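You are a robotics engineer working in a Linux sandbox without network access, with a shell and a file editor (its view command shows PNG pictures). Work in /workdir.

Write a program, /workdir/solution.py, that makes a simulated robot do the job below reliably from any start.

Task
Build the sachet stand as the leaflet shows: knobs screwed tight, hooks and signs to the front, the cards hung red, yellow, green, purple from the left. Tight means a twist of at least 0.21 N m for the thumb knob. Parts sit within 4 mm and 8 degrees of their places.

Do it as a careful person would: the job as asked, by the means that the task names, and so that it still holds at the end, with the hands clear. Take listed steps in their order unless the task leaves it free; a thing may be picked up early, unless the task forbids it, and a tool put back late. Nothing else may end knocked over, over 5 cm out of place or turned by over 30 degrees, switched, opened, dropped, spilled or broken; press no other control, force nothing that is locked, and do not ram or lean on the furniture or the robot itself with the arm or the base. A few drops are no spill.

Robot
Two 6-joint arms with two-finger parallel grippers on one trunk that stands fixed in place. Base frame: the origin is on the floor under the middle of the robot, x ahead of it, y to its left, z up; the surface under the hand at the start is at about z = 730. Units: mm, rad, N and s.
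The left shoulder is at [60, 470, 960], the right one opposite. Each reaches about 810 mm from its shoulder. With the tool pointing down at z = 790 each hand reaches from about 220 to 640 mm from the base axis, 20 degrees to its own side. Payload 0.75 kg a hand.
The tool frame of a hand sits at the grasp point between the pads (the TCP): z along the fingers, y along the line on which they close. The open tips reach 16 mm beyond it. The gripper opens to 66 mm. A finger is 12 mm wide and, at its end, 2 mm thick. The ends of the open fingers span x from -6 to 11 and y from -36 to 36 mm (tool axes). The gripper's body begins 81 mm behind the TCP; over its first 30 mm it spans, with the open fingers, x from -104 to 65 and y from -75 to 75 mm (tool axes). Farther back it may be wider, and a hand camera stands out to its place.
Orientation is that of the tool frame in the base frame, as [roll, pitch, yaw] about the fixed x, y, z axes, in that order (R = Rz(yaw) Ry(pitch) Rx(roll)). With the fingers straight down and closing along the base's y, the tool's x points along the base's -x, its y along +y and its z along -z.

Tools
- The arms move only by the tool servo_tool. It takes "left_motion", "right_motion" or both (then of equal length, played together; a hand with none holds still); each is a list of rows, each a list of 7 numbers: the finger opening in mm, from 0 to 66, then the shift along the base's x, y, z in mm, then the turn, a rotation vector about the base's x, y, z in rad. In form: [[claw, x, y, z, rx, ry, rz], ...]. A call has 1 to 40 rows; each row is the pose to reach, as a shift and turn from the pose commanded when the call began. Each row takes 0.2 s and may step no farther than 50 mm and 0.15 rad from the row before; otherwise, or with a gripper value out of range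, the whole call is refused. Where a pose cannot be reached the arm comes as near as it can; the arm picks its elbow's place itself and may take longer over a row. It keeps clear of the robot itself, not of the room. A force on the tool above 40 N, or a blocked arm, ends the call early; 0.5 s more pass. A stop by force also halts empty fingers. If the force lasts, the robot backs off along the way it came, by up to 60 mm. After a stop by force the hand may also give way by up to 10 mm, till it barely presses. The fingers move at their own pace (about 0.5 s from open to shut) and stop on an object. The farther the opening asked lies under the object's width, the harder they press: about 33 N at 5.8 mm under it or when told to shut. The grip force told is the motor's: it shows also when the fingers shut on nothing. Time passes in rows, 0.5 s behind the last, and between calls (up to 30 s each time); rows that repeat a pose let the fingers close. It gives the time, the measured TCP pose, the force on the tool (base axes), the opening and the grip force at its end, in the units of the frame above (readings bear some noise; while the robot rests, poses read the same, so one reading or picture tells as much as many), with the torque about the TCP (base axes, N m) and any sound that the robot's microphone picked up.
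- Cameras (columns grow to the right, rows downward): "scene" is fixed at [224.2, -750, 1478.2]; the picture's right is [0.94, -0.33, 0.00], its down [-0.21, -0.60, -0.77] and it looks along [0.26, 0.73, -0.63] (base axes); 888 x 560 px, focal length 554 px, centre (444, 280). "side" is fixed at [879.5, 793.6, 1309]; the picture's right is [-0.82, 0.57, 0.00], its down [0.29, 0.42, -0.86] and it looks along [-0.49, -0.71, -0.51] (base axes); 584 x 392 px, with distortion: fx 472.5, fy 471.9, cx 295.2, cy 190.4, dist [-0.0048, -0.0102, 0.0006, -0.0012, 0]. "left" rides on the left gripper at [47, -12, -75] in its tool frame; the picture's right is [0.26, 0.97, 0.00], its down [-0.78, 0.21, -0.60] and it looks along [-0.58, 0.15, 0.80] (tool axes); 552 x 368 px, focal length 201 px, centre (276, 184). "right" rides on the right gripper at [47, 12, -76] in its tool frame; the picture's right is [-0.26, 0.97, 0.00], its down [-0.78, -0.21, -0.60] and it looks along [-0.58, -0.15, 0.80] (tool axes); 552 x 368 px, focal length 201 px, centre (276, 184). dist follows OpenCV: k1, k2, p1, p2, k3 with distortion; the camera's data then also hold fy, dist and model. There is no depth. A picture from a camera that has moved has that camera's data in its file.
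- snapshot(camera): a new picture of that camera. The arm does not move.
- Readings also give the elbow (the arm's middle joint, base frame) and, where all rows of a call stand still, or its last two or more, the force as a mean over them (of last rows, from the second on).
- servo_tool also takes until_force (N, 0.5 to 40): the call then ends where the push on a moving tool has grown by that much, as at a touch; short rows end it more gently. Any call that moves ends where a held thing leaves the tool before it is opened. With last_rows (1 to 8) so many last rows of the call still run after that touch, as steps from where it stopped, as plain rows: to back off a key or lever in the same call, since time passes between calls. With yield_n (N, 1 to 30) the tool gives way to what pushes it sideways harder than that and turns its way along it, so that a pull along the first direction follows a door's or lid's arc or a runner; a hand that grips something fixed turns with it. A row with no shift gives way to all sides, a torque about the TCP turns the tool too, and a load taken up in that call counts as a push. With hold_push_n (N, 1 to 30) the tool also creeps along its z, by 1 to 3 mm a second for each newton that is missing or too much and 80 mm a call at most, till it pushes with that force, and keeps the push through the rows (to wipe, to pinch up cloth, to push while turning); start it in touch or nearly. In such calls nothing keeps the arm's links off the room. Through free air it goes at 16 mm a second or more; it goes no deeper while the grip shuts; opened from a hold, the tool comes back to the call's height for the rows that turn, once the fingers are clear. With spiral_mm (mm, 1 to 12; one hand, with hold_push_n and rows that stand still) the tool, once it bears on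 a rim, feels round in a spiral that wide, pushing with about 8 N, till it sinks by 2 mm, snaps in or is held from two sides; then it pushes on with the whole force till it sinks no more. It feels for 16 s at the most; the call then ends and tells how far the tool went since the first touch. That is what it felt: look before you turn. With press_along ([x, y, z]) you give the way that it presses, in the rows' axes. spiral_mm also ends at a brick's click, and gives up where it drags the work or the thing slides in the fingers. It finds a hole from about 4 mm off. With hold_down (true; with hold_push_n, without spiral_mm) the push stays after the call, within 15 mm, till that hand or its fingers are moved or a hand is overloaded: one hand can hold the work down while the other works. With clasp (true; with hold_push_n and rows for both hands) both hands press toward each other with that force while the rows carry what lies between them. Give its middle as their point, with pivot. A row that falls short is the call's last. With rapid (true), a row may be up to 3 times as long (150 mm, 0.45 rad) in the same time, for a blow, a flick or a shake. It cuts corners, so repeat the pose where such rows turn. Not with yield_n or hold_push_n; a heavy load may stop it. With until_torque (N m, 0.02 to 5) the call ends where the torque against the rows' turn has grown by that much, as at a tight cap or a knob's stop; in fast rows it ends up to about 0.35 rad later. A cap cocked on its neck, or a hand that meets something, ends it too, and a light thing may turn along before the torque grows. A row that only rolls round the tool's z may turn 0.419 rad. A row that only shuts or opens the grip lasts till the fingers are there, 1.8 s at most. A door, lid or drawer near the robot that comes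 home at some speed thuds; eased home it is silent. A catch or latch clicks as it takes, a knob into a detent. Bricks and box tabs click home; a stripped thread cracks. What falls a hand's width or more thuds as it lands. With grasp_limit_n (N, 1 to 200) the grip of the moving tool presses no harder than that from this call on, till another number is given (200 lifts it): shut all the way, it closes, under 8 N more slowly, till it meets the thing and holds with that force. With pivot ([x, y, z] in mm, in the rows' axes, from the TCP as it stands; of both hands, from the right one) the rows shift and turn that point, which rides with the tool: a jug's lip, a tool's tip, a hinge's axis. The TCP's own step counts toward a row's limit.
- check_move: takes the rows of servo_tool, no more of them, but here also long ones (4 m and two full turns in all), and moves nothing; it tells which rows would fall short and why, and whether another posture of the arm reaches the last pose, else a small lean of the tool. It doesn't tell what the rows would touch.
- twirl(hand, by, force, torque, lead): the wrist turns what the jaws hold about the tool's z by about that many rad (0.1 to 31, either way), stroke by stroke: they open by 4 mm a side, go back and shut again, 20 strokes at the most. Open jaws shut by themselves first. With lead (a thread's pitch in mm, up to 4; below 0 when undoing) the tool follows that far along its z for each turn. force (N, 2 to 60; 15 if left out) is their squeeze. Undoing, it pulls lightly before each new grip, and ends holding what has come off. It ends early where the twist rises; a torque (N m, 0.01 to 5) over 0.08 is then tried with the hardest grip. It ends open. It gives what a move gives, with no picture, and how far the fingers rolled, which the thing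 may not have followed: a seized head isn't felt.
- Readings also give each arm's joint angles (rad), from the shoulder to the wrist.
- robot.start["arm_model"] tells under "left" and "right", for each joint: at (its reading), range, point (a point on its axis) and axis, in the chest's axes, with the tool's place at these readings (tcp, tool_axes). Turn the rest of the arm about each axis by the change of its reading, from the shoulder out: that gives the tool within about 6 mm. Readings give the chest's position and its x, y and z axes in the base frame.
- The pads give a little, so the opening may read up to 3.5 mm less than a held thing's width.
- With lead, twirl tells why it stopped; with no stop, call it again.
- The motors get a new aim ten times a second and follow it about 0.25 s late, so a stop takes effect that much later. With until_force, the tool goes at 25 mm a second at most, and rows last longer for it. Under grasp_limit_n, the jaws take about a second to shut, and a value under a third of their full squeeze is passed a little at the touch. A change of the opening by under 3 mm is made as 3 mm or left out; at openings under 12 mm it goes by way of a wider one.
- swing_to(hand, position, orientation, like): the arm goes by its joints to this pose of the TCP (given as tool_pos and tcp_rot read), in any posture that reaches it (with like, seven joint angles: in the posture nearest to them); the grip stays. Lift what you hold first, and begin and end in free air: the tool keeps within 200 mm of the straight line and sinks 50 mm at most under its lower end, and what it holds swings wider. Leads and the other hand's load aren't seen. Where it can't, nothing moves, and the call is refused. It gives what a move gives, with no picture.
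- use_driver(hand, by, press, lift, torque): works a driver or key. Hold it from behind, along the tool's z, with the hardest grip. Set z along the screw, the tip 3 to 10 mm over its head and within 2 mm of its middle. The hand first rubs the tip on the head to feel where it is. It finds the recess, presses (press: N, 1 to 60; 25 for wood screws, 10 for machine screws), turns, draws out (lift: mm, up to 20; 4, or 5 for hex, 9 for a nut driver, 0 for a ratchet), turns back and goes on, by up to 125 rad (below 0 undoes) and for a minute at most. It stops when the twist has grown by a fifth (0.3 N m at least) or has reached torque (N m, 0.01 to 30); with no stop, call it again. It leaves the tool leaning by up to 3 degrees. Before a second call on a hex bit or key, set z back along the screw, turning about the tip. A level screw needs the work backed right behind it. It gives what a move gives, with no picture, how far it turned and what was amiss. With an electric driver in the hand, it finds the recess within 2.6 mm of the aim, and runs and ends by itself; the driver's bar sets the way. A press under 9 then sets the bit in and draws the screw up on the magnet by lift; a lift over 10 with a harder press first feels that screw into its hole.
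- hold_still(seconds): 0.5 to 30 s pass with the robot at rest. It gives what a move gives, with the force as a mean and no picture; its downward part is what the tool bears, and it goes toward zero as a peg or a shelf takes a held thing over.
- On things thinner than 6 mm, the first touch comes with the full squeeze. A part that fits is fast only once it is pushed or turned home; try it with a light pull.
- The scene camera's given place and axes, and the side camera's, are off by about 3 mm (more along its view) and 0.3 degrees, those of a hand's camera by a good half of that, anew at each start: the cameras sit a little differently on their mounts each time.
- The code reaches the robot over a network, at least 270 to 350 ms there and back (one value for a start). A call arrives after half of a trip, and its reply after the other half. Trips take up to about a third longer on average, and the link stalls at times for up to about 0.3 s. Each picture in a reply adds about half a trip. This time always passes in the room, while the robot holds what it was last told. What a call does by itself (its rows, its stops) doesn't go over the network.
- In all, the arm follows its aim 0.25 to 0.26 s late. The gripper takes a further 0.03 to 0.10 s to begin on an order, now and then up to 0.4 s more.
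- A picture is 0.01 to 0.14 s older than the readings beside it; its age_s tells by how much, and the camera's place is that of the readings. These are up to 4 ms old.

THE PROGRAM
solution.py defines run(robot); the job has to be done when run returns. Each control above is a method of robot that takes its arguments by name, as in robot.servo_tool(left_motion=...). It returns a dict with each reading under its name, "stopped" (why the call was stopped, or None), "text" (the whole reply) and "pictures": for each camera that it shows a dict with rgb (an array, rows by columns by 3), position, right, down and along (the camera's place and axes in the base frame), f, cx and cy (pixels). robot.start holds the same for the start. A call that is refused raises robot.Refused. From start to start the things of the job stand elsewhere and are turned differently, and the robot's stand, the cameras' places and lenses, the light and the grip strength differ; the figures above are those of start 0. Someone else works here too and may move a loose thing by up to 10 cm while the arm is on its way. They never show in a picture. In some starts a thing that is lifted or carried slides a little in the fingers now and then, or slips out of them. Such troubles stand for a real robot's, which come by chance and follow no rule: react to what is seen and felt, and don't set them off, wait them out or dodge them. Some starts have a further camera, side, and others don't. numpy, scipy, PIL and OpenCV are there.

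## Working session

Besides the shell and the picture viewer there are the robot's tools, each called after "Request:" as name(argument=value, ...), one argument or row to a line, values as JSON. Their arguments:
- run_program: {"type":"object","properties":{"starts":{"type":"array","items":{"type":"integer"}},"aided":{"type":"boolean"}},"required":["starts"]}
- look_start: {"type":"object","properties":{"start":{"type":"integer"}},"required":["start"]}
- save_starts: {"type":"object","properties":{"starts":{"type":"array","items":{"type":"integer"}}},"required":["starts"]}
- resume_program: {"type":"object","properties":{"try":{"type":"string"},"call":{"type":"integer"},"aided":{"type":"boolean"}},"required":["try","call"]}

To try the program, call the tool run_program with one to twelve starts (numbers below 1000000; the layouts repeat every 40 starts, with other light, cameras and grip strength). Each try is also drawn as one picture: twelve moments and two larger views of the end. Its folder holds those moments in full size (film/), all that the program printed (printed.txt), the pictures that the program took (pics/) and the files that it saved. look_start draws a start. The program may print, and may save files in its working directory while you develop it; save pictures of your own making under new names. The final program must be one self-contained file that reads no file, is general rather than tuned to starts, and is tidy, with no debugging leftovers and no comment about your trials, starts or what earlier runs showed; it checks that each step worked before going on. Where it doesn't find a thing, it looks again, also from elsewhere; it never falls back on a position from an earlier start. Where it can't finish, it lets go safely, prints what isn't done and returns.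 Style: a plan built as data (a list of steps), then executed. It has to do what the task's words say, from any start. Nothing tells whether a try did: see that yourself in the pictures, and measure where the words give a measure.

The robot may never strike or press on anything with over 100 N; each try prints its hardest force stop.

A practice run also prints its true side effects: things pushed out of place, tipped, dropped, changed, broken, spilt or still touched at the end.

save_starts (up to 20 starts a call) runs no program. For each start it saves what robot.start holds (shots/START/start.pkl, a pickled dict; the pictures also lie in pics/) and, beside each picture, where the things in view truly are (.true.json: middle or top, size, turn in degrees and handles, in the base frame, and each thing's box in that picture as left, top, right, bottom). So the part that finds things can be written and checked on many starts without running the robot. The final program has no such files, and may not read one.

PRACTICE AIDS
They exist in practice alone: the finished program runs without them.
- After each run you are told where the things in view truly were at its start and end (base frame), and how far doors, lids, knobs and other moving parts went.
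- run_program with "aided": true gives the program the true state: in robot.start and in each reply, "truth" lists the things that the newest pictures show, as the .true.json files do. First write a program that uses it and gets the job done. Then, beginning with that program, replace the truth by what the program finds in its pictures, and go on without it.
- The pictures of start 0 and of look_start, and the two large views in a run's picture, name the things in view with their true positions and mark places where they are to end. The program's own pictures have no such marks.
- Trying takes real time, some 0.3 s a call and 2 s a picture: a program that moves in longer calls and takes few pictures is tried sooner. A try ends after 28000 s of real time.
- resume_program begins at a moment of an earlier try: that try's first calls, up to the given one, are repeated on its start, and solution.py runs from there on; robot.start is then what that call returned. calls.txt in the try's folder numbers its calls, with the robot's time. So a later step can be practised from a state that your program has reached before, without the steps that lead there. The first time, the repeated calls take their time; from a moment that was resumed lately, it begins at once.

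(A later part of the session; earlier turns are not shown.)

```bash
cd /workdir; cat src/k_*.py src/l_*.py
```

```text
# ---------------------------------------------------------------- bringing the foot within reach

GYRATION, STRIDE, SOCKET_GRIP = 155.0, 25.0, 30.0
LEANS = np.array([[0, 0], [1, 0], [-1, 0], [0, 1], [0, -1]]) * np.sin(rad(30))
HOLDS = [(hand, np.array(socket, float), lean) for hand in HANDS for socket in SOCKETS for lean in LEANS]


def turned(vectors, yaw):
    c, s = np.cos(yaw), np.sin(yaw)
    return np.stack([c * vectors[..., 0] - s * vectors[..., 1], s * vectors[..., 0] + c * vectors[..., 1]], -1)


def dragged(states, sockets, shifts):
    """Where the foot (x, y, yaw) gets to when one of its sockets is pulled over the table like a pin."""
    lever = turned(sockets, states[:, 2])
    swing = (lever[:, 0] * shifts[:, 1] - lever[:, 1] * shifts[:, 0]) / (GYRATION ** 2 + (lever ** 2).sum(1))
    return np.c_[states[:, :2] + lever + shifts - turned(lever, swing), wrap(states[:, 2] + swing)]


def half_depth(states):
    """How far the foot reaches from its middle along the base's x."""
    return 152 * np.abs(np.cos(states[..., 2])) + 62 * np.abs(np.sin(states[..., 2]))


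def room_on_table(states, outlines):
    """The distance from the foot to the nearest of some rectangles, each given by its four corners."""
    own = states[:, None, :2] + turned(rectangle(0, 0, 304, 124)[None], states[:, None, 2])
    room = np.full(len(states), np.inf)
    for outline in outlines:
        sides = np.broadcast_to(unit(np.diff(outline[:3], axis=0)), (len(states), 2, 2))
        axes = np.concatenate([sides, unit(np.diff(own[:, :3], axis=1))], 1).transpose(0, 2, 1)
        a, b = own @ axes, outline @ axes
        room = np.minimum(room, np.maximum(a.min(1) - b.max(1), b.min(1) - a.max(1)).max(1))
    return room


def drag_plan(start, held, toll, graspable, arrived):
    """The cheapest row of (hold, foot state) to a good place; changes of grip and tight spots cost extra."""
    sockets = np.array([HOLDS[h][1] for h in range(len(HOLDS))])
    strides = STRIDE * ring(0, 0, 1, 12)
    seen = np.zeros((len(HOLDS), 90, 90, 90), bool)
    waiting = {}

    def queue(cost, states, hold, parents):
        waiting.setdefault(cost, []).append(np.c_[states, hold, parents])

    for hold in range(len(HOLDS)):
        queue(0 if hold == held else 8, start[None], [hold], [-1])
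    reached, regripped = np.zeros((0, 5)), np.zeros(seen.shape[1:], bool)
    while waiting:
        cost = min(waiting)
        nodes = np.vstack(waiting.pop(cost))
        cells = np.floor(nodes[:, :3] / [15, 15, rad(4)]).astype(int) % 90
        keys, index = np.unique(np.ravel_multi_index((nodes[:, 3].astype(int), *cells.T), seen.shape), return_index=True)
        index = index[~seen.ravel()[keys]]
        index = index[graspable(nodes[index, :3], nodes[index, 3].astype(int))]
        tolls = toll(nodes[index, :3])
        index, tolls = index[tolls >= 0], tolls[tolls >= 0]
        nodes, cells, numbers = nodes[index], cells[index], len(reached) + np.arange(len(index))
        hold = nodes[:, 3].astype(int)
        seen[(hold, *cells.T)] = True
        reached = np.vstack([reached, nodes])
        misfit = arrived(nodes[:, :3])
        if len(nodes) and misfit.min() < 1:
            path, number = [], numbers[misfit.argmin()]
            while number >= 0:
                path.insert(0, (int(reached[number, 3]), reached[number, :3]))
                number = int(reached[number, 4])
            return path
        for extra in set(tolls):
            each = np.repeat(np.flatnonzero(tolls == extra), len(strides))
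            moved = dragged(nodes[each, :3], sockets[hold[each]], np.resize(strides, (len(each), 2)))
            queue(cost + 1 + extra, moved, hold[each], numbers[each])
        fresh = np.flatnonzero(~regripped[tuple(cells.T)])
        regripped[tuple(cells.T)] = True
        for other in range(len(HOLDS) if len(fresh) else 0):
            queue(cost + 8 + bool(HOLDS[other][2].any()), nodes[fresh, :3], np.full(len(fresh), other), numbers[fresh])
    return None


class FootWork(Hands):
    def foot_state(self):
        T = self.pose("foot")
        return np.array([T[0, 3], T[1, 3], yaw_of(T)])

    def outline(self, name):
        return corners(placed(self.pose(name), SHAPES[name].boxes[:1]))[0, [0, 4, 6, 2], :2]

    def outlines(self):
        """What the foot must not run into on the table."""
        return [self.outline(n) for n in self.things() if n != "foot" and self.estimate.frames[n].parent is None]

    def awkwardness(self, states):
        """How ill a place suits the stand: it should face the robot, near the table's edge, each stud in a hand's reach."""
        studs = states[:, None, :2] + turned(np.array(SOCKETS, float)[None], states[:, None, 2])
        reach = np.min([norm(studs - shoulder(hand)[:2], axis=2) for hand in HANDS], 0).max(1)
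        yaw = wrap(states[:, 2] + np.pi / 2)
        overhang = self.edge + half_depth(states) - states[:, 0]
        cost = (states[:, 0] - self.edge) + 0.4 * np.abs(states[:, 1]) + 2 * np.abs(deg(yaw)) + 4 * np.maximum(reach - 540, 0)
        hooks = np.array([self.pose(n) for n in self.things() if "hook" in n])
        room = (np.abs(studs[:, :, None] - hooks[:, :2, 3]) * [0.7, 1]).max(3) - 45 * np.abs(hooks[:, 2, 0])
        cost += np.maximum(95 - room.min((1, 2)), 0)
        return cost + 4 * np.maximum(np.maximum(overhang, TRUNK_FRONT + 102 - states[:, 0]), 0) + 4 * np.maximum(6 - room_on_table(states, self.outlines()), 0)

    def least_awkwardness(self):
        x, y, yaw = np.meshgrid(self.edge + np.arange(64, 130, 6), np.arange(-300, 200, 5), rad(np.arange(-114, -65, 3)))
        return self.awkwardness(np.c_[x.ravel(), y.ravel(), yaw.ravel()]).min()

    def socket_grips(self, hold):
        _, socket, lean = HOLDS[hold]
        approach = np.r_[lean, -np.sqrt(1 - lean @ lean)]
        return [grip_at(np.r_[socket, SOCKET_GRIP], closing, approach) for closing in (X, -X, Y, -Y) if closing @ approach == 0]

    def plan_drag(self, enough, barred, held, nudge, overhang):
        """The foot may nudge a tray a little, and hang over the table's edge a little: any farther and it catches there."""
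        start, outlines = self.foot_state(), self.outlines()
        least = min(-nudge, room_on_table(start[None], outlines)[0] - 0.5)
        front = min(start[0] - half_depth(start) - 1, self.edge - overhang)
        back = max(start[0] + half_depth(start) + 1, self.fixed[1, 0, 0] - self.fixed[1, 4, 0] - 10)
        tall = np.array([self.pose(n)[:2, 3] for n in self.things() if "card" in n or "post" in n])
        shoulders, sockets, leans = (np.array(v) for v in zip(*[(shoulder(h), s, lean) for h, s, lean in HOLDS]))

        def toll(states):
            depth, room = half_depth(states), room_on_table(states, outlines)
            tolls = np.array([14, 5, 1, 0])[np.digitize(room, [-3, 3, 10])] + np.digitize(self.edge + depth - states[:, 0], [10, 20, 30])
            return np.where((states[:, 0] - depth > front) & (states[:, 0] + depth < back) & (room > least), tolls, -1)

        def graspable(states, hold):
            point, lean = states[:, :2] + turned(sockets[hold], states[:, 2]), turned(leans[hold], states[:, 2])
            clear = norm((point - 95 * lean)[:, None] - tall, axis=2).min(1, initial=999) > 95
            clear &= point[:, 0] > TRUNK_FRONT + 62 + 55 * norm(lean, axis=1) + 200 * np.maximum(lean[:, 0], 0)
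            for bad, state in barred:
                clear &= (hold != bad) | (norm(states[:, :2] - state[:2], axis=1) + 150 * np.abs(wrap(states[:, 2] - state[2])) > 22)
            return clear & (norm(point - 205 * lean - shoulders[hold, :2], axis=1) < 580)

        return drag_plan(start, held, toll, graspable, lambda states: self.awkwardness(states) / enough)

    def stroke(self, hand, grip, states):
        """Readings that carry a gripped socket through as many of these foot states as the arm can."""
        arm, obstacles, path = self.arms[hand], self.obstacles(hand, ["foot", OTHER[hand]]), []
        for x, y, yaw in states:
            q = arm.solve(flat(x, y, TABLE, yaw) @ grip)
            if joint_room(q) < 0.03 or path and np.abs(q - path[-1]).max() > 0.7 or self.clearance(hand, [q], obstacles, 46)[0] < 9:
                break
            path.append(q)
        return path

    def leave_socket(self, hand):
        self.rest(hand)
        self.fingers(hand, 52)
        self.back_off(hand, "foot")
        self.estimate.loosen("foot", spread(1, 0, 0, 0.5))
        self.look(hand, self.near("foot", 450))

    def bring_foot(self):
        """Drags the heavy foot by its sockets to the station, a short way at a time."""
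        enough, hold, grip, barred, plan = self.least_awkwardness() + 22, None, None, [], None
        for attempt in range(60):
            now = self.foot_state()
            if not plan or len(plan) == 1 or norm(now[:2] - plan[0][1][:2]) + 150 * abs(wrap(now[2] - plan[0][1][2])) > 14:
                plan = (self.plan_drag(enough + attempt, barred, hold, 8, 30)
                        or self.plan_drag(enough + attempt + 40, barred, hold, 18, 45))
            if plan is None:
                raise Trouble("there is no way to bring the foot within reach")
            while len(plan) > 1 and plan[0][0] != plan[1][0]:
                plan.pop(0)
            states = [now] + [state for _, state in takewhile(lambda node: node[0] == plan[0][0], plan[1:])]
            if hold is not None and (len(plan) == 1 or plan[0][0] != hold or not self.holds_on(HOLDS[hold][0], grip, states)):
                self.leave_socket(HOLDS[hold][0])
                hold = None
            if len(plan) == 1:
                return
            hand, socket, _ = HOLDS[plan[0][0]]
            if hold is None:
                grip = max(self.socket_grips(plan[0][0]), key=lambda g: self.stroke_merit(hand, g, states))
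                feasible = len(self.stroke(hand, grip, states))
                if feasible < min(3, len(states)):
                    barred, plan = barred + [(plan[0][0], states[feasible])], None
                    continue
                self.park(OTHER[hand])
                self.reach_for(hand, "foot", grip, 52)
                if not 27 < self.fingers(hand, 0) < 36:
                    raise Lost("foot", "is not between the fingers")
                hold = plan[0][0]
            count = min(6, len(self.stroke(hand, grip, states)))
            plan = plan[max(count - 1, 0):]
            if count < 2 or self.pull(hand, socket, grip, states[:count]) < 8:
                barred, plan = barred + [(hold, states[1])], None
        raise Trouble("the foot did not get within reach")

    def holds_on(self, hand, grip, states):
        """Tells whether the fingers are still low enough on the socket, and the arm can go on."""
        height = apply(self.arms[hand].true_pose(), PAD)[2] - TABLE
        return height < SOCKET_GRIP + 13 and len(self.stroke(hand, grip, states)) > 1

    def stroke_merit(self, hand, grip, states):
        path = self.stroke(hand, grip, states)
        return len(path) - 0.1 * max((abs(q[5]) for q in path), default=0)

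    def pull(self, hand, socket, grip, states):
        """The foot holds the arm back, so the arm aims a little beyond; a stop by force only ends the stroke early."""
        arm, start = self.arms[hand], apply(self.arms[hand].true_pose(), PAD)
        poses = [flat(x, y, TABLE, yaw) @ grip for x, y, yaw in states]
        poses.append(shifted(poses[-1], 9 * unit(poses[-1][:3, 3] - poses[-2][:3, 3])))
        self.urge(hand, [arm.solve(between(a, b, share)) for a, b in zip(poses, poses[1:]) for share in (0.5, 1)])
        pad = apply(arm.true_pose(), PAD)
        yaw = states[np.argmin([norm(apply(T, PAD) - pad) for T in poses[:-1]])][2]
        self.estimate.put("foot", None, flat(*(pad[:2] - turned(socket, yaw)), TABLE, yaw), spread(0.5, 0.05, 0.1))
        self.estimate.loosen("foot", spread(5, 0, 0, 6), pose((*socket, 0)))
        brushed = [tray for tray in TRAYS if room_on_table(np.array(states), [self.outline(tray)]).min() < 12]
        for tray in brushed:
            self.estimate.loosen(tray, spread(5, 0, 0, 2))
        if not 27 < arm.gap < 36:
            raise Lost("foot", "slipped out of the fingers")
        self.look(hand, ["foot", *brushed])
        picture = self.snap("scene")
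        self.look("scene", ["foot", *brushed], picture)
        self.roll_call(picture)
        return norm(pad - start)


# ---------------------------------------------------------------- putting a held part into its seat

@dataclass
class Seat:
    """Where a part belongs on another, and how it finds its way in. Vectors are in the part's axes.

    The part comes down tilted so that its leading corner enters first, a little inside the hole. It is then rubbed
    toward that corner of the hole and from side to side until it drops in.
    """
    on: str
    place: np.ndarray
    depth: float
    corner: tuple = (0, 0, 0)
    tilt: tuple = (0, 0)
    inset: tuple = (0, 0)
    slide: tuple = (0, 0)
    rub: tuple = (3, 3)
    press: float = 4.0
    force: float = 7.0
    aim: float = 0.8
    dip: float = 1.5
    toll: float = 0.0
    play: tuple = (0.5, 1.5, 0.2, 1.5)
    droop: float = 0.0
    skill: str = "insert"

    def frame(self, estimate):
        return estimate.pose(self.on) @ self.place

    def approach(self, height, tilted=1.0, inset=1.0):
        """The part's pose against its seated one, with its leading corner at that height above the rim."""
        toward = np.sign(self.corner[:2])
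        R = turn(tilted * rad([-self.tilt[1] * toward[1], self.tilt[0] * toward[0], 0]))
        return pose(np.r_[-inset * toward * self.inset, self.depth + height] + self.corner - R @ self.corner, R)


CREEP = np.r_[0.6, 0.1, 0.6, rad([0.15, 1.2, 0.15])]
SLIDE = np.r_[4, 0.2, 4, rad([0.5, 7, 0.5])]
LONG_SLIDE = np.r_[8, 0.4, 8, rad([1, 7, 1])]


class Seating(FootWork):
    misses = 0

    def presume(self, name, seat):
        """Takes a part to rest in its seat, with no more doubt than its play there."""
        T = inv(self.pose(seat.on)) @ seat.frame(self.estimate) @ pose(R=Rx(rad(seat.droop)))
        self.estimate.put(name, seat.on, T, np.zeros(6))
        self.estimate.loosen(name, spread(*seat.play), pose(seat.corner))

    def held_point(self, hand, point):
        arm = self.arms[hand]
        return apply(self.estimate.relative(arm.held, arm.tool), point)

    def offset(self, name, seat):
        """How far a part's leading corner is from its place, in the part's axes."""
        return apply(inv(seat.frame(self.estimate)) @ self.pose(name), seat.corner) - seat.corner

    def swayed(self, hand, q, point, shift):
        """Readings at which the wrist alone has moved a point of the tool sideways."""
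        J = jacobian(hand, q, apply(forward(hand, q), point))[[0, 1, 5], 3:] * [[1], [1], [60]]
        return q + np.r_[0, 0, 0, np.linalg.solve(J.T @ J + 400 * np.eye(3), J.T @ np.r_[shift[:2], 0])]

    def feel_in(self, hand, seat, vigour=1.0, rounds=2.5):
        """Lands the part on the rim and rubs it about."""
        arm, frame, point = self.arms[hand], seat.frame(self.estimate), self.held_point(hand, seat.corner)
        axes, start = frame[:3, :2], self.offset(arm.held, seat)[2] - seat.depth
        drop = lambda height: arm.solve(self.tool_for(hand, frame @ seat.approach(height)))
        path = [arm.q + drop(height) - drop(start) for height in np.linspace(start, min(start - 2, -seat.dip), 4)[1:]]
        landed = path[-1]
        path += [landed] * 2
        for share in np.linspace(0, 1, int(8 * rounds) + 1)[1:]:
            angle = 2 * np.pi * rounds * share
            shift = np.sign(seat.corner[:2]) * seat.slide * share + vigour * np.sqrt(share) * np.multiply(seat.rub, [np.cos(angle), np.sin(angle)])
            path.append(self.swayed(hand, landed, point, axes @ shift))
        path += [self.swayed(hand, landed, point, axes @ (np.sign(seat.corner[:2]) * seat.slide))] * 2
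        force = np.r_[0, 0, 0, 0.4, np.linspace(0.8, 1.2, len(path) - 4)] * seat.press
        self.urge(hand, path, np.outer(force, arm.pressing(point, -Z)))

    def push_home(self, hand, seat, way, force, rock=1.5):
        """Brings the part upright over the middle of its seat, then pushes it down by that much, rocking a little."""
        arm = self.arms[hand]
        now, sunk, count = arm.true_pose(), self.sunk(hand, seat), int(way / 3) + 1
        upright = self.tool_for(hand, seat.frame(self.estimate) @ seat.approach(-sunk, 0, 0))
        path = [arm.solve(between(now, upright, share, PAD)) for share in (0.5, 1, 1)]
        path += [arm.solve(shifted(upright, -Z * way * (i + 1) / count)) for i in range(count)]
        path += [self.swayed(hand, path[-1], PAD, shift) for shift in ring(0, 0, rock, 5)] + path[-1:]
        forces = np.r_[[0.5 * seat.press] * 3, np.linspace(seat.press, force, count), [force] * 6]
        self.urge(hand, path, np.outer(forces, arm.pressing(PAD, -Z)))

    def pads_on(self, name):
        return self.estimate.relative(self.estimate.frames[name].parent, name) @ pose(PAD)

    def call_witness(self, hand, seat):
        """Takes the idle hand's camera to where it tells most about how the held part stands to its seat."""
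        arm, idle, estimate = self.arms[hand], self.arms[OTHER[hand]], self.estimate
        name, picture, point = arm.held, self.snap(hand), apply(self.pose(arm.held), seat.corner)
        seated = arm.boxes(arm.solve(self.tool_for(hand, seat.frame(estimate))), 50)
        obstacles, names = {idle.hand: np.concatenate([self.obstacles(idle.hand), seated])}, {name, *self.near(seat.on, 200)}
        outlooks = [self.easiest([o for far in (160, 230) for o in self.outlooks(idle.hand, point, far, way, far / 20)], obstacles)
                    for way in slants((35, 55, 75), 30)]
        before, posture, options = estimate.save(), (idle.q, idle.load), []
        estimate.loosen(name, SLIDE, self.pads_on(name))
        estimate.P = prior = estimate.forecast(picture, names) + 0.05 * estimate.P
        picture.name = idle.hand
        for outlook in filter(lambda outlook: outlook.hand, outlooks):
            idle.q, estimate.P = idle.solve(outlook.pose), prior
            idle.load = gravity_load(idle.hand, idle.q)
            estimate.P = estimate.forecast(self.masked(picture), names)
            options.append((np.sqrt(np.trace(estimate.doubt(name, seat.on, seat.corner)[:3, :3])) + 0.012 * outlook.cost, outlook.pose))
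        estimate.restore(before)
        (idle.q, idle.load), self.witness = posture, ()
        for _, T in sorted(options, key=cost_of)[:3]:
            with suppress(NoWay):
                self.travel(idle.hand, T)
                self.witness = (idle.hand,)
                return

    def watch(self, hand, marks, cameras=(), carried=False):
        """Looks at the surroundings of a held part, then at the part, which may have slid in the fingers."""
        name, pads = self.arms[hand].held, self.pads_on(self.arms[hand].held)
        pictures = [self.snap(camera) for camera in (*self.witness, hand, *cameras) if camera in self.grey]
        marks = [n for n in marks if n != name]
        fits = [self.look(picture.name, marks, picture) for picture in pictures]
        shares = [fit.share for fit in fits if sum(fit.counts.values()) > 150]
        if shares and max(shares) < 0.45:
            raise Lost(marks[0])
        self.estimate.loosen(name, CREEP, pads)
        close = pictures[:len(self.witness) + 1]
        if not (carried and self.suspect(close, name, LONG_SLIDE, pads, 0.045)):
            self.suspect(close, name, SLIDE, pads)
        for picture in pictures:
            self.look(picture.name, [name], picture)
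        return pictures

    def hover(self, hand, seat, height, marks, error=(0, 0)):
        """Holds the part just above the rim, as well aimed as the joints allow."""
        arm = self.arms[hand]
        for first in (True, False, False):
            self.watch(hand, marks, ("scene", "side") * (first and not self.witness), first)
            goal = self.tool_for(hand, seat.frame(self.estimate) @ seat.approach(height) @ pose((*error, 0)))
            point, within = self.held_point(hand, seat.corner), tolerance(seat.aim, 2.5, 0.9)
            if arm.fewest_joints(goal, point, within)[1] < 1.4:
                return
            self.settle(hand, goal, within, point, 3)

    def sunk(self, hand, seat):
        return seat.depth - self.offset(self.arms[hand].held, seat)[2]

    def lift(self, hand, snug, beyond=12.0):
        """Raises the held part; while it is still snug in a seat, in short pulls, so that it does not wedge."""
        arm = self.arms[hand]
        start, last, rock, up = arm.true_pose(), -9.0, 1.0, self.pose(arm.held)[:3, 2]
        up = up if snug and angle_between(up, Z) < 6 else Z
        for _ in range(int(snug / 12) + 8):
            risen = arm.true_pose()[2, 3] - start[2, 3]
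            if risen > snug - 4:
                if risen < snug + beyond - 6:
                    clear = self.line(hand, shifted(start, max(snug + 6, risen + 6) * up), 8)
                    far = arm.solve(within_reach(hand, shifted(start, max(snug + beyond, risen + 12) * up), 600))
                    self.follow(hand, clear + [far] * bool(joint_room(far) > 0))
                return
            rock, last = (1.0 if risen > last + 3 else min(rock + 1.5, 6)), risen
            path = self.line(hand, shifted(start, (risen + (14 if rock == 1 else 8)) * up), 4)
            path += path[-1:] * 4 * (rock > 1)
            path = [self.swayed(hand, q, PAD, shift) for q, shift in zip(path, ring(0, 0, rock, len(path)))] + path[-1:]
            self.urge(hand, path, arm.pressing(PAD, (0.5 + rock) * Z))
        self.rest(hand)
        raise Trouble(f"the {arm.held} is stuck")

    def press_in(self, hand, seat):
        """Pushes a part that has found its seat all the way home; tells whether it got there."""
        slow = 0
        while slow < (3 if self.sunk(hand, seat) > 5 else 1) and self.sunk(hand, seat) > 0.5:
            before = self.sunk(hand, seat)
            way = np.clip(seat.depth - before, 1, 4 if slow else 5 if before < 4 else 8 if before < 20 else 14)
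            self.push_home(hand, seat, way, seat.force, 1.5 + 1.5 * slow)
            if self.sunk(hand, seat) > seat.depth - 2.5:
                return True
            slow = slow + 1 if self.sunk(hand, seat) < before + 2.5 else 0
        return False

    def insert(self, hand, seat):
        """Puts the held part into its seat, or lifts it out and tries again, aiming ever wider round the seat."""
        self.travel(hand, self.tool_for(hand, seat.frame(self.estimate) @ seat.approach(20)))
        self.call_witness(hand, seat)
        marks = self.near(seat.on, 200)
        for _ in range(6):
            wide = np.clip(self.misses - 1, 0, 8) ** 0.5
            self.hover(hand, seat, 5, marks, wide * np.array([np.cos(2.4 * self.misses), np.sin(2.4 * self.misses)]))
            self.feel_in(hand, seat, 1 + 0.4 * min(self.misses, 3))
            if self.press_in(hand, seat):
                self.rest(hand)
                self.watch(hand, marks)
                if self.sunk(hand, seat) > max(seat.depth - 4, 0.4 * seat.depth):
                    return
            self.misses += 1
            self.lift(hand, self.sunk(hand, seat))
        raise Trouble(f"the {self.arms[hand].held} does not go in")

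    def set_down(self, hand, seat):
        """Lowers the held part onto a flat place until it bears on it."""
        arm = self.arms[hand]
        self.travel(hand, self.tool_for(hand, seat.frame(self.estimate) @ seat.approach(20)))
        self.watch(hand, self.near(arm.held), ("scene", "side"), True)
        self.urge(hand, self.line(hand, self.tool_for(hand, seat.frame(self.estimate) @ seat.approach(-2)), 4))
        self.rest(hand)

    def sits(self, name, seat):
        return bool(np.all(np.abs(self.offset(name, seat)) < 3.5 + 2 * spread(*seat.play)[:3]))

    def let_go(self, hand, seat):
        """Leaves the held part in its seat, and sees that it sits there."""
        self.fingers(hand, min(self.arms[hand].gap + 17, 66))
        name = self.release(hand, seat.on)
        self.presume(name, seat)
        self.back_off(hand, name)
        pictures = self.verify(hand, name, self.near(name, 200), spread(4, 5))
        self.witness, self.misses = (), 0
        if not self.sits(name, seat):
            raise Trouble(f"the {name} does not sit in its place")
        self.presume(name, seat)
        for picture in pictures:
            self.look(picture.name, [name], picture)
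```

```bash
cd /workdir; cat src/m_*.py src/n_*.py src/o_*.py src/p_*.py src/z_*.py
```

```text
# ---------------------------------------------------------------- how each part is held and where it may go

@dataclass
class Grip:
    """The tool's pose on a part. Taking the part may tip it by the skew. A rough grip only serves to move it to a free place."""
    cost: float
    pose: np.ndarray
    width: float
    opening: float
    skew: np.ndarray = field(default_factory=pose)
    rough: bool = False


def grips_about(points, closings, leans, width, opening, toll=0.08, short=0.0):
    """The fingers lean about the line on which they close, above zero with the camera on top, and stop short of a point."""
    return [Grip(toll * abs(lean) + 3 * (lean < 0) + extra, backed(grip_at(point, closing, turn(rad(lean) * closing) @ -Z), short), width, opening)
            for (*point, extra), closing, lean in product(points, closings, leans)]


def variants(grips, toll, **changes):
    return [replace(grip, cost=grip.cost + toll, **changes) for grip in grips]


def bar_grips():
    places = [(0, 0, 12, 0), (0, 0, 15, 4), (0, 0, 18.5, 25), (-30, 0, 13, 10), (30, 0, 13, 10), (-60, 0, 13, 28), (60, 0, 13, 28)]
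    grips = grips_about(places, (Y, -Y), (0, 12, 24, 34, 44, -12, -24, -34), 34, 52)
    far = grips_about([(x, 0, 16, abs(x) / 6) for x in (-85, -45, 0, 45, 85)], (Y, -Y), (0, 24, 34, -24, -34), 35, 58)
    return grips + [grip for angle in (-13, 13) for grip in variants(far, 14, skew=pose(R=Rx(rad(angle))), rough=True)]


def hook_grips():
    """A hook that lies on its side is pinched beside its wire, or taken by the two ends of its block and peg."""
    grips = grips_about([(0, 0, 14, 0)], (X, -X), (0, 15, 30, 42, -20), 14, 28)
    grips += grips_about([(0, 0, 10, 20)], (Y, -Y), (0, 25, 42, -25, -44), 14, 28, short=13.5)
    grips += variants(grips_about([(0, 0, 10, 0)], (Y, -Y), (66, 90, -66, -90), 14, 28, 0, 13.5), 14, rough=True)
    ends = [Grip(height + 0.1 * abs(lean), grip_at((height * side, 0, 3), closing, Rz(rad(lean)) @ X * -side), 30, 46, rough=True)
            for side, height, closing, lean in product((1, -1), (6, 9), (Z, -Z), (0, 18, -18, 35, -35))]
    return grips + ends + variants(ends, 12, opening=38)


Kind = namedtuple("Kind", "grips snug")
AROUND = (X, Y, -X, -Y)
CARD_GRIPS = grips_about([(-13, 0, 145, 0), (13, 0, 145, 0)], (Y, -Y), (0, 20, 32, 44), 1.5, 20)
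KINDS = {
    "plate": Kind(grips_about([(0, 0, 42, 0)], (Y, -Y), (0, 15, 30, 45, -20), 4, 24), 14),
    "header": Kind(grips_about([(0, 0, 52, 0)], (Y, -Y), (0, 15, 30, 45, -20), 4, 24), 14),
    "post": Kind(grips_about([(0, 0, 100, 0), (0, 0, 125, 2)], AROUND, (55, 70, 82), 20, 38, 0)
                 + grips_about([(0, 0, 100, 12)], AROUND, (55, 70, 85), 20, 38, 0, short=5), 42),
    "bar": Kind(bar_grips(), 0),
    "knob": Kind(grips_about([(0, 0, 13.5, 0)], np.c_[ring(0, 0, 1, 8), np.zeros(8)], (0, 18, 32, 45, 58, -22, -38), 27.7, 46), 0),
    "hook": Kind(hook_grips(), 12),
    "card": Kind(CARD_GRIPS + variants(CARD_GRIPS, 12, skew=pose(R=Rx(rad(3))), opening=34), 30)}


def socket_seats(side):
    return [Seat("foot", flat(*SOCKETS[side], 8, k * np.pi / 2), 42, (10, 10, 0), (2, 2), (1.5, 1.5), (4, 4), (2, 2)) for k in range(4)]


def hole_seat(on, x, y, z):
    return Seat(on, pose((x, y, z)), 12, (3.5, 3.5, -12), (2, 2), (0.3, 0.3), (0.5, 0.5), (2, 2), dip=4,
                play=(0.4, 1.4, 0.4, 1.5), droop=2.7)


PLATE_SEAT = Seat("foot", pose((0, HOLDER_Y, 8)), 10.5, (35, 0, 0), (3, 0), (2.5, 0), (6, 0), (0, 6))


class Spot(Seat):
    """A free place, where a part lies as it happens to."""

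    def approach(self, height, *_):
        return pose(height * self.place[2, :3])


class Ways(Seating):
    def free_places(self, name, attitude=LEVEL, count=150):
        """Seats on the table and on the trays where a part lies clear of everything else."""
        trays, seats = [(inv(self.pose(n)), SHAPES[n].boxes[0]) for n in TRAYS], []
        obstacles = np.concatenate([self.surroundings(name), self.fixed])
        boxes = boxes_from([np.percentile(corners(SHAPES[name].boxes).reshape(-1, 3) @ attitude.T, (0, 100), axis=0).T])
        bottom = boxes[0, 0, 2] - boxes[0, 4, 2]
        boxes[:, 4] += [10, 10, -1.5]
        for x, y, yaw in self.random.uniform((self.edge + 45, -500, -np.pi), (600, 600, np.pi), (4000, 3)):
            raised = any(np.all(np.abs(apply(back, (x, y, 0)) - box[0])[:2] < box[4, :2] - 30) for back, box in trays)
            T = flat(x, y, TABLE + 8 * raised - bottom, yaw)
            if len(seats) < count and separation(placed(T, boxes), obstacles, 1).min() > 0:
                place = inv(self.pose("left tray")) @ T @ pose(R=attitude)
                seats.append(Spot("left tray", place, 0, toll=8, play=(3, 5, 3, 3), skill="set_down"))
        return seats

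    def fitness(self, name, T, free, holds, taking):
        """The strain of each of these (hand, grip) on a part between one pose and another, where it has come free."""
        grips, out = KINDS[kind_of(name)].grips, {}
        obstacles = {hand: self.obstacles(hand, [name, OTHER[hand]]) for hand in HANDS}
        for hand, number in holds:
            grip = grips[number]
            held, cost = grip.skew @ grip.pose if taking else grip.pose, 0.0
            for share, tool in ((1, T @ held), (0.3, backed(T @ held, STANDOFF + 3)), (0.3, free @ held)):
                cost += share * self.strain(hand, tool, grip.opening, obstacles[hand]) if cost < np.inf else 0
            if cost < np.inf:
                out[hand, number] = cost
        return out

    def way_for(self, name, free, goals, relays, shunned):
        """The cheapest row of (hand, grip, seat) that takes a part to one of its goals, by way of a relay if that is better."""
        def at(seat, holds):
            T, holds = seat.frame(self.estimate), [hold for hold in holds if isinstance(seat, Spot) or not grips[hold[1]].rough]
            return self.fitness(name, T, T @ seat.approach(22), holds, False)

        def cheapest(first, second, seat):
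            legs = [(first[hold] + strain + grips[hold[1]].cost + seat.toll, [(*hold, seat)]) for hold, strain in second.items() if hold in first]
            return min(legs, key=cost_of, default=(np.inf, []))

        grips = KINDS[kind_of(name)].grips
        every = [(hand, number) for hand in HANDS for number in range(len(grips))]
        start = {hold: cost + 10 * shunned.count((name, *hold)) for hold, cost in self.fitness(name, self.pose(name), free, every, True).items()}
        ends = [(seat, at(seat, every)) for seat in goals]
        best = min((cheapest(start, end, seat) for seat, end in ends), key=cost_of, default=(np.inf, []))
        for relay in relays(name) if ends and best[0] > 14 else ():
            there = cheapest(start, at(relay, start), relay)
            if there[0] + 10 < best[0]:
                again = at(relay, {hold for _, end in ends for hold in end})
                onward = min((cheapest(again, end, seat) for seat, end in ends), key=cost_of)
                best = min(best, (there[0] + 10 + onward[0], there[1] + onward[1]), key=cost_of)
        return best


# ---------------------------------------------------------------- the cross bar

STUD_LENGTH = STUD_TOP - POST_LENGTH


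class Studs(Seat):
    """The bar's seat on the two studs as they stand; the hole that is its leading corner lies right over its stud."""

    def frame(self, estimate):
        foot = estimate.pose("foot")
        tops = sorted((apply(estimate.relative(f"post {i}", "foot"), (0, 0, STUD_TOP)) for i in (1, 2)), key=lambda p: p[0])
        R = Rz(np.arctan2(*(tops[1] - tops[0])[1::-1]))
        return foot @ pose(np.r_[tops[int(self.corner[0] > 0)][:2], self.place[2, 3]] - R @ self.corner, R)


def stud_seat(x, tilt=2.5):
    return Studs("foot", pose((0, SOCKETS[0][1], 8 + POST_LENGTH)), STUD_LENGTH, (x, 0, 0), (tilt, 0), rub=(6, 6), dip=4,
                 play=(2, 0.3, 0.3, 0.6), skill="lay_bar")


class BarWork(Ways):
    def lay_bar(self, hand, seat):
        """Threads the bar on the nearer stud, then on the other, and lowers it. It pivots in the fingers, which the camera sees."""
        ends = sorted((x for x, _ in SOCKETS), key=lambda x: abs(self.pads_on("bar")[0, 3] + 15 - x))
        self.travel(hand, self.tool_for(hand, seat.frame(self.estimate) @ stud_seat(ends[0]).approach(18)))
        for attempt in range(12):
            threaded = [x for x in ends if self.sunk(hand, stud_seat(x)) > 4.5]
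            if len(threaded) == 2:
                self.press_in(hand, stud_seat(ends[0], 0))
                self.watch(hand, ["foot"])
                if min(self.sunk(hand, stud_seat(x)) for x in ends) > STUD_LENGTH - 5:
                    return self.rest(hand)
                continue
            seat = stud_seat(-threaded[0], -3.5) if threaded else stud_seat(ends[0])
            free = [f"post {i}" for i in (1, 2) if all(self.estimate.relative(f"post {i}", "foot")[0, 3] * x < 0 for x in threaded)]
            if attempt:
                self.slide(hand, self.tool_for(hand, seat.frame(self.estimate) @ seat.approach(8)), 4)
            self.hover(hand, seat, 4, ["foot", "plate", *free])
            self.feel_in(hand, seat)
            self.watch(hand, ["foot"], ("scene",))
        raise Trouble("the bar does not go onto the studs")


# ---------------------------------------------------------------- the knobs

PITCH, LEAD_IN, THREAD = 1.25, 5.0, 6.9
BITING, TIGHT = 0.25, 0.45
KNOB_PERCHES = [Seat("bar", flat(x, -2, BAR_THICKNESS, k * np.pi / 2), 0, play=(2, 0.5, 0.3, 8), skill="set_down")
                for x in (-108, -62, 0, 62, 108) for k in range(4)]


def knob_seats(post):
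    return [Seat(post, flat(0, 0, STUD_TOP - LEAD_IN, k * np.pi / 2), LEAD_IN, rub=(3.5, 3.5), press=3, dip=3, force=5,
                 play=(0.5, 1, 1.5, 4)) for k in range(4)]


class KnobWork(BarWork):
    def knob_gap(self, name):
        return self.estimate.relative(name, "bar")[2, 3] - BAR_THICKNESS

    def straddle(self, name):
        """Puts the fingers of the better placed hand round a knob, on its axis and with the wrist wound back."""
        frame = self.estimate.frames[name]
        frame.base = frame.base @ pose(R=Rotation.align_vectors([self.pose(name)[2, :3]], [Z])[0].as_matrix())
        height = 20.0 - self.knob_gap(name)
        options = []
        for hand in HANDS:
            obstacles = self.obstacles(hand, [name, OTHER[hand]])
            for grip in (pose((0, 0, height), Rz(k * np.pi / 4) @ DOWN) for k in range(8)):
                q = self.arms[hand].solve(self.pose(name) @ grip)
                options.append((self.strain(hand, self.pose(name) @ grip, 42, obstacles) + 40 * abs(SIDE[hand] * q[5] + 2.42), hand, grip))
        cost, hand, grip = min(options, key=lambda option: option[0])
        if cost == np.inf:
            raise Trouble(f"no hand can turn the {name}")
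        self.park(OTHER[hand])
        self.reach_for(hand, name, grip, 42)
        return hand

    def wind(self, hand, room, free):
        """Turns a gripped knob by one stroke, freely at first and then in short steps. Tells whether it has come to a stop.

        The twist that is read includes the wrist's friction, and a weak grip rides over the knob's corners before it reads much.
        """
        arm, bites = self.arms[hand], 0
        end = SIDE[hand] * arm.q[5] + room
        if free > 0.5:
            self.roll(hand, min(free, room), until_torque=0.2)
        for _ in range(30):
            left = end - SIDE[hand] * arm.q[5]
            if bites > 1 or left < 0.07:
                break
            slipped = self.roll(hand, min(0.14 if bites else 0.26, left))
            bites += sum([arm.twist > BITING, arm.twist > TIGHT, bool(slipped and bites)])
        if arm.twist > 0.15:
            self.roll(hand, -arm.twist / STIFFNESS[5] * 1000)
        return bites > 1

    def unscrew(self, hand, angle):
        while angle > 0:
            way = min(angle, SIDE[hand] * self.arms[hand].q[5] + HIGHEST[5] - 0.12)
            self.fingers(hand, 0)
            self.roll(hand, -way)
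            self.fingers(hand, 42)
            angle -= way
            if angle > 0:
                self.roll(hand, 1.5 * np.pi)

    def screw(self, name):
        """Screws a knob down until it stops. If it stops above the bar it has caught askew, and is turned back."""
        hand = self.straddle(name)
        arm, turned = self.arms[hand], 0.0
        start = arm.q[5]
        room = (HIGHEST[5] - 0.12 - SIDE[hand] * start) // (np.pi / 4) * np.pi / 4
        for _ in range(16):
            if not 24 < self.fingers(hand, 0) < 31:
                raise Trouble(f"the fingers did not close on the {name}")
            stopped = self.wind(hand, room, min(self.knob_gap(name) - 0.55, THREAD - turned / (2 * np.pi) * PITCH) / PITCH * 2 * np.pi)
            stroke = SIDE[hand] * (arm.q[5] - start)
            turned += stroke
            self.fingers(hand, 42)
            if not stopped:
                self.roll(hand, -np.round(stroke / (np.pi / 4)) * np.pi / 4)
            self.estimate.loosen(name, spread(0.1, 0.1, 1.2, 10))
            self.look(hand, [name, "bar"])
            if stopped and self.knob_gap(name) > 3.5:
                self.unscrew(hand, turned + 0.5)
                raise Trouble(f"the {name} has caught askew")
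            if stopped:
                return self.back_off(hand, name)
        raise Trouble(f"the {name} does not get tight")


# ---------------------------------------------------------------- the cards

HANG_Y, HANGING, THREADING, TUG = -36.0, 137.7, 128.0, 14.0


class Wire(Seat):
    """A card's seat on a hook: it hangs plumb, halfway along the wire."""

    def frame(self, estimate):
        hole = apply(estimate.pose(self.on), self.place[:3, 3])
        return flat(*hole[:2], hole[2] - HANGING, yaw_of(estimate.pose("bar")))

    def approach(self, height, *_):
        return pose((0, WIRE[2, 1] - HANG_Y - height - 6, WIRE[2, 2] - WIRE[1, 2] + HANGING - THREADING))


def card_seat(hook, y=HANG_Y):
    place = pose((0, y, np.interp(y, WIRE[::-1, 1], WIRE[::-1, 2])))
    return Wire(hook, place, 0, (0, 0, HANGING), play=(3, 2, 1, 6), skill="hang")


class CardWork(KnobWork):
    def on_wire(self, hand, hook, y, rise=HANGING - THREADING):
        """The tool's pose with the held card at that place along a hook's wire, raised so that the wire is in mid hole."""
        return self.tool_for(hand, shifted(card_seat(hook, y).frame(self.estimate), rise * Z))

    def hang(self, hand, seat):
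        """Runs the card's hole along the wire from its tip, then draws the card down: the wire has to stop it."""
        hook, tip, marks = seat.on, WIRE[2, 1], self.near(seat.on, 200)
        self.travel(hand, self.on_wire(hand, hook, tip - 28))
        self.call_witness(hand, seat)
        cameras = () if self.witness else ("scene", "side")
        self.watch(hand, marks, cameras, True)
        self.slide(hand, self.on_wire(hand, hook, tip - 10), 6)
        for _ in range(3):
            self.watch(hand, marks, (), True)
            goal, point = self.on_wire(hand, hook, tip - 10), self.held_point(hand, (0, 0, THREADING))
            within = tolerance(1.8, 4, 3, axis=self.pose("bar")[:3, 1])
            if self.arms[hand].fewest_joints(goal, point, within)[1] < 1.3:
                break
            self.settle(hand, goal, within, point, 3)
        self.follow(hand, [self.arms[hand].solve(self.on_wire(hand, hook, y)) for y in np.linspace(tip - 4, HANG_Y, 9)])
        self.urge(hand, self.line(hand, self.on_wire(hand, hook, HANG_Y, -TUG), 4))
        drop = -self.offset(self.arms[hand].held, seat)[2]
        self.rest(hand)
        if drop > 0.55 * TUG or drop < -0.6 * TUG:
            self.unhang(hand, hook)
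            raise Trouble("the wire has missed the card's hole")

    def unhang(self, hand, hook):
        now = apply(self.estimate.relative(self.arms[hand].held, hook), (0, 0, THREADING))[1]
        places = np.r_[now, np.arange(now, WIRE[2, 1] - 28, -5)]
        self.follow(hand, [self.arms[hand].solve(self.on_wire(hand, hook, y)) for y in places])


# ---------------------------------------------------------------- the job

LEFT, RIGHT, ATTEMPTS = 0, 1, 12
SIGN_SEATS = {"plate": PLATE_SEAT, "header": Seat("bar", pose((0, SLOT_Y, 4)), 10, (75, 0, 0), (1.5, 0), (2.5, 0), (6, 0), (0, 8))}


@dataclass
class Errand:
    """A part on its way: the hand and the grip that carry it, and the seat that it goes to next."""
    name: str
    hand: str
    grip: int
    seat: Seat
    tries: int = 0


class Job(CardWork):
    def __init__(self, robot):
        super().__init__(robot)
        self.fitted, self.seats, self.shunned, self.errand = {}, {}, [], None
        self.step, self.placed_by, self.again = None, {}, []

    def spare(self, kind):
        return [n for n in self.things() if kind_of(n) == kind and n not in self.fitted.values()]

    def unsettle(self):
        """Whatever was touched may have given way a little; the frame sways in its sockets and the hooks rock in their holes."""
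        for name, seat in self.seats.items():
            if kind_of(name) == "hook":
                self.presume(name, seat)
        for name in BASES:
            self.estimate.loosen(name, spread(0.5, 0, 0, 0.15))
        if "bar" in self.fitted:
            self.estimate.loosen("bar", spread(1.5, 0.1, 0.1, 0.3))
            for side in (LEFT, RIGHT):
                self.estimate.loosen(self.fitted["post", side], spread(0, 0.4, 0, 0), pose(POST_LENGTH * Z))

    def hook_under(self, name):
        parent = self.estimate.frames[name].parent
        return parent if parent and kind_of(parent) == "hook" else None

    def freed(self, name):
        """The pose in which a part has come free of where it is."""
        if self.hook_under(name):
            return self.pose(name) @ card_seat(self.hook_under(name)).approach(22)
        return shifted(self.pose(name), (KINDS[kind_of(name)].snug + 8) * Z)

    def pick_up(self, names, goals, relays):
        """Takes the part that has the easiest way. If none has a way to a goal, any other seat may offer a better grip."""
        names = [self.errand.name] if self.errand else names
        for ends in (goals, None):
            ways = {n: self.way_for(n, self.freed(n), ends or [s for s in relays(n) if s.depth], relays, self.shunned) for n in names}
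            name = min(ways, key=lambda n: ways[n][0])
            if ways[name][0] < np.inf:
                break
        else:
            raise Trouble(f"no hand can take the {name} to its place")
        (hand, number, seat), kind, hook = ways[name][1][0], KINDS[kind_of(name)], self.hook_under(name)
        self.errand = Errand(name, hand, number, seat)
        self.shunned.append((name, hand, number))
        self.park(OTHER[hand])
        self.unsettle()
        self.take(hand, name, kind.grips[number])
        if hook:
            self.unhang(hand, hook)
        else:
            self.lift(hand, kind.snug, 25)

    def handiest(self, hand, seats):
        """The seat that suits the arm best with the part as it is held, if any does."""
        arm, obstacles = self.arms[hand], self.obstacles(hand, [OTHER[hand]])
        strains = [sum(self.strain(hand, self.tool_for(hand, seat.frame(self.estimate) @ seat.approach(height)), arm.gap + 16, obstacles)
                       for height in (10, 24)) for seat in seats]
        return seats[int(np.argmin(strains))] if min(strains, default=np.inf) < np.inf else None

    def bring(self, role, names, goals, relays=lambda name: []):
        """Takes one of these parts to one of the goals. It goes on from wherever an earlier attempt left the part.

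        A part that will not go into its seat is left somewhere else, to be taken with another grip.
        """
        for _ in range(6):
            if len(self.free_hands()) == 2:
                self.pick_up(names, goals, relays)
            errand = self.errand
            errand.tries += 1
            if errand.tries > 2:
                errand.seat, errand.tries = self.handiest(errand.hand, relays(errand.name)) or errand.seat, 1
                self.shunned += [(errand.name, errand.hand, errand.grip)] * 2
            self.unsettle()
            getattr(self, errand.seat.skill)(errand.hand, errand.seat)
            self.let_go(errand.hand, errand.seat)
            if any(errand.seat.on == goal.on and np.allclose(errand.seat.place, goal.place) for goal in goals):
                self.fitted[role], self.seats[errand.name], self.errand = errand.name, errand.seat, None
                self.placed_by[errand.name], self.shunned = self.step, []
                return
        raise Trouble(f"the {self.errand.name} does not get to its place")

    def vacant(self, seats):
        """Those of the seats that hold no part."""
        parts = np.array([self.pose(n)[:3, 3] for n in self.things() if n not in BASES])
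        return [seat for seat in seats if norm(parts - seat.frame(self.estimate)[:3, 3], axis=1).min() > 14]

    def fit_sign(self, name):
        self.bring(name, [name], [SIGN_SEATS[name]])

    def fit_post(self, side):
        self.bring(("post", side), self.spare("post"), socket_seats(side), lambda name: self.vacant(socket_seats(LEFT) * side))

    def fit_bar(self):
        self.bring("bar", ["bar"], [stud_seat(SOCKETS[RIGHT][0])], self.free_places)
        for side in (LEFT, RIGHT):
            post = self.fitted["post", side]
            R = self.estimate.relative(post, "bar")[:3, :3]
            self.estimate.put(post, "bar", pose((SOCKETS[side][0], 0, 0), R) @ pose(-POST_LENGTH * Z), np.zeros(6))
            self.estimate.loosen(post, spread(0.4, 0.8, 0.2, 1.5), pose(POST_LENGTH * Z))

    def fit_knob(self, side):
        self.bring(("knob", side), self.spare("knob"), knob_seats(self.fitted["post", side]), lambda name: self.vacant(KNOB_PERCHES))

    def tighten(self, side):
        self.unsettle()
        self.screw(self.fitted["knob", side])

    def fit_hook(self, number):
        *holes, goal = [hole_seat("bar", x, HOOK_Y, BAR_THICKNESS) for x in HOOK_HOLES[:number + 1]]
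        holes += [hole_seat("left tray", *guess.base[:3, 3]) for guess in HOOK_RACK]
        self.bring(("hook", number), self.spare("hook"), [goal], lambda name: self.vacant(holes) + self.side_places(name))

    def side_places(self, name):
        """Other places for a hook that lies on its side."""
        rise = self.pose(name)[2, 0]
        return self.free_places(name, Ry(-np.sign(rise) * np.pi / 2)) if abs(rise) > 0.7 else []

    def fit_card(self, number):
        goal, *hooks = [card_seat(self.fitted["hook", n]) for n in range(number, 4)]
        self.bring(("card", number), [COLOURS[number] + " card"], [goal], lambda name: self.vacant(hooks))

    def inspect(self):
        """Looks the stand over. For a part that has left its seat, the step that put it there is to be done again."""
        self.unsettle()
        self.look_afresh()
        middle = apply(self.pose("bar"), (0, -20, -40))
        self.view(middle, 300, [self.view(middle, 300, (), HANDS, X - Z)], HANDS, X - Z)
        loose = [name for name in self.seats if kind_of(name) in ("plate", "hook", "card", "header")]
        for name in [name for name in loose if self.borne_out(name, self.views[-2:]) < -1.5]:
            self.refind(name)
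            if not self.sits(name, self.seats[name]):
                self.fitted = {role: other for role, other in self.fitted.items() if other != name}
                self.again.append(self.placed_by[name])
                del self.seats[name]

    def clear_hands(self):
        for hand in HANDS:
            self.park(hand)

    def withdraw(self, hand):
        """Takes the strain off a hand and draws it back from whatever it is near."""
        arm = self.arms[hand]
        self.rest(hand)
        if not arm.held and arm.opening == 0:
            self.fingers(hand, float(np.clip(arm.gap + 16, 20, 66)))
        for _ in range(3 if arm.held == "bar" else 1):
            if self.clearance(hand, [arm.q], self.obstacles(hand))[0] > 12:
                return
            if not arm.held:
                self.slide(hand, backed(arm.true_pose(), 40))
            elif kind_of(arm.held) == "card":
                self.slide(hand, shifted(arm.true_pose(), -45 * self.pose(arm.held)[:3, 1]))
            else:
                self.lift(hand, KINDS[kind_of(arm.held)].snug)

    def recover(self, trouble):
        for hand in HANDS:
            self.withdraw(hand)
        self.witness = ()
        self.look_afresh()
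        if isinstance(trouble, Lost):
            self.refind(trouble.name)

    def put_aside(self, hand):
        """Sets the held part down on the free place that suits the arm best."""
        name = self.arms[hand].held
        seat = self.handiest(hand, self.free_places(name))
        if seat:
            self.set_down(hand, seat)
            self.fingers(hand, min(self.arms[hand].gap + 16, 66))
            self.release(hand, None)
            self.back_off(hand, name)

    def stand_down(self):
        """Lets go and takes the hands clear, as far as that can be done."""
        for action, hand in product((self.withdraw, self.put_aside, self.park), HANDS):
            if action != self.put_aside or self.arms[hand].held:
                with suppress(Trouble, self.robot.Refused):
                    action(hand)

    def carry_out(self, step):
        """Tries a step until it has worked; tells whether it has."""
        self.step, trouble = step, None
        for _ in range(ATTEMPTS):
            try:
                if trouble:
                    self.recover(trouble)
                self.roll_call(self.snap("scene"))
                step.action(self, *step.arguments)
                return True
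            except (Trouble, self.robot.Refused) as error:
                trouble = error
                print(f"{step.title}: {error}")
        return False


@dataclass
class Step:
    title: str
    action: callable
    arguments: tuple = ()


SIDES = {"right": RIGHT, "left": LEFT}
PLAN = [
    Step("find the trays and the foot", Job.find_bases),
    Step("find the parts on the right tray", Job.survey_right_tray),
    Step("find the parts on the left tray", Job.survey_left_tray),
    Step("bring the foot within reach", Job.bring_foot),
    Step("put the price plate into its holder", Job.fit_sign, ("plate",)),
    *(Step(f"stand the {word} post in its socket", Job.fit_post, (side,)) for word, side in SIDES.items()),
    Step("lay the cross bar on the posts", Job.fit_bar),
    *(step for word, side in SIDES.items() for step in (Step(f"set the {word} knob on its stud", Job.fit_knob, (side,)),
                                                        Step(f"screw the {word} knob tight", Job.tighten, (side,)))),
    *(Step(f"put a hook into hole {number + 1}", Job.fit_hook, (number,)) for number in (3, 2, 1, 0)),
    *(Step(f"hang the {colour} card", Job.fit_card, (number,)) for number, colour in enumerate(COLOURS)),
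    Step("put the header into the bar's slot", Job.fit_sign, ("header",)),
    Step("look the stand over", Job.inspect),
    Step("take the hands clear", Job.clear_hands)]


def run(robot):
    job, steps = Job(robot), list(PLAN)
    while steps and job.carry_out(steps[0]):
        steps, job.again = sorted(job.again, key=PLAN.index) + steps[1:], []
    if steps:
        job.stand_down()
        print("Not done:", "; ".join(step.title for step in steps))
    else:
        print("The stand is built.")
```

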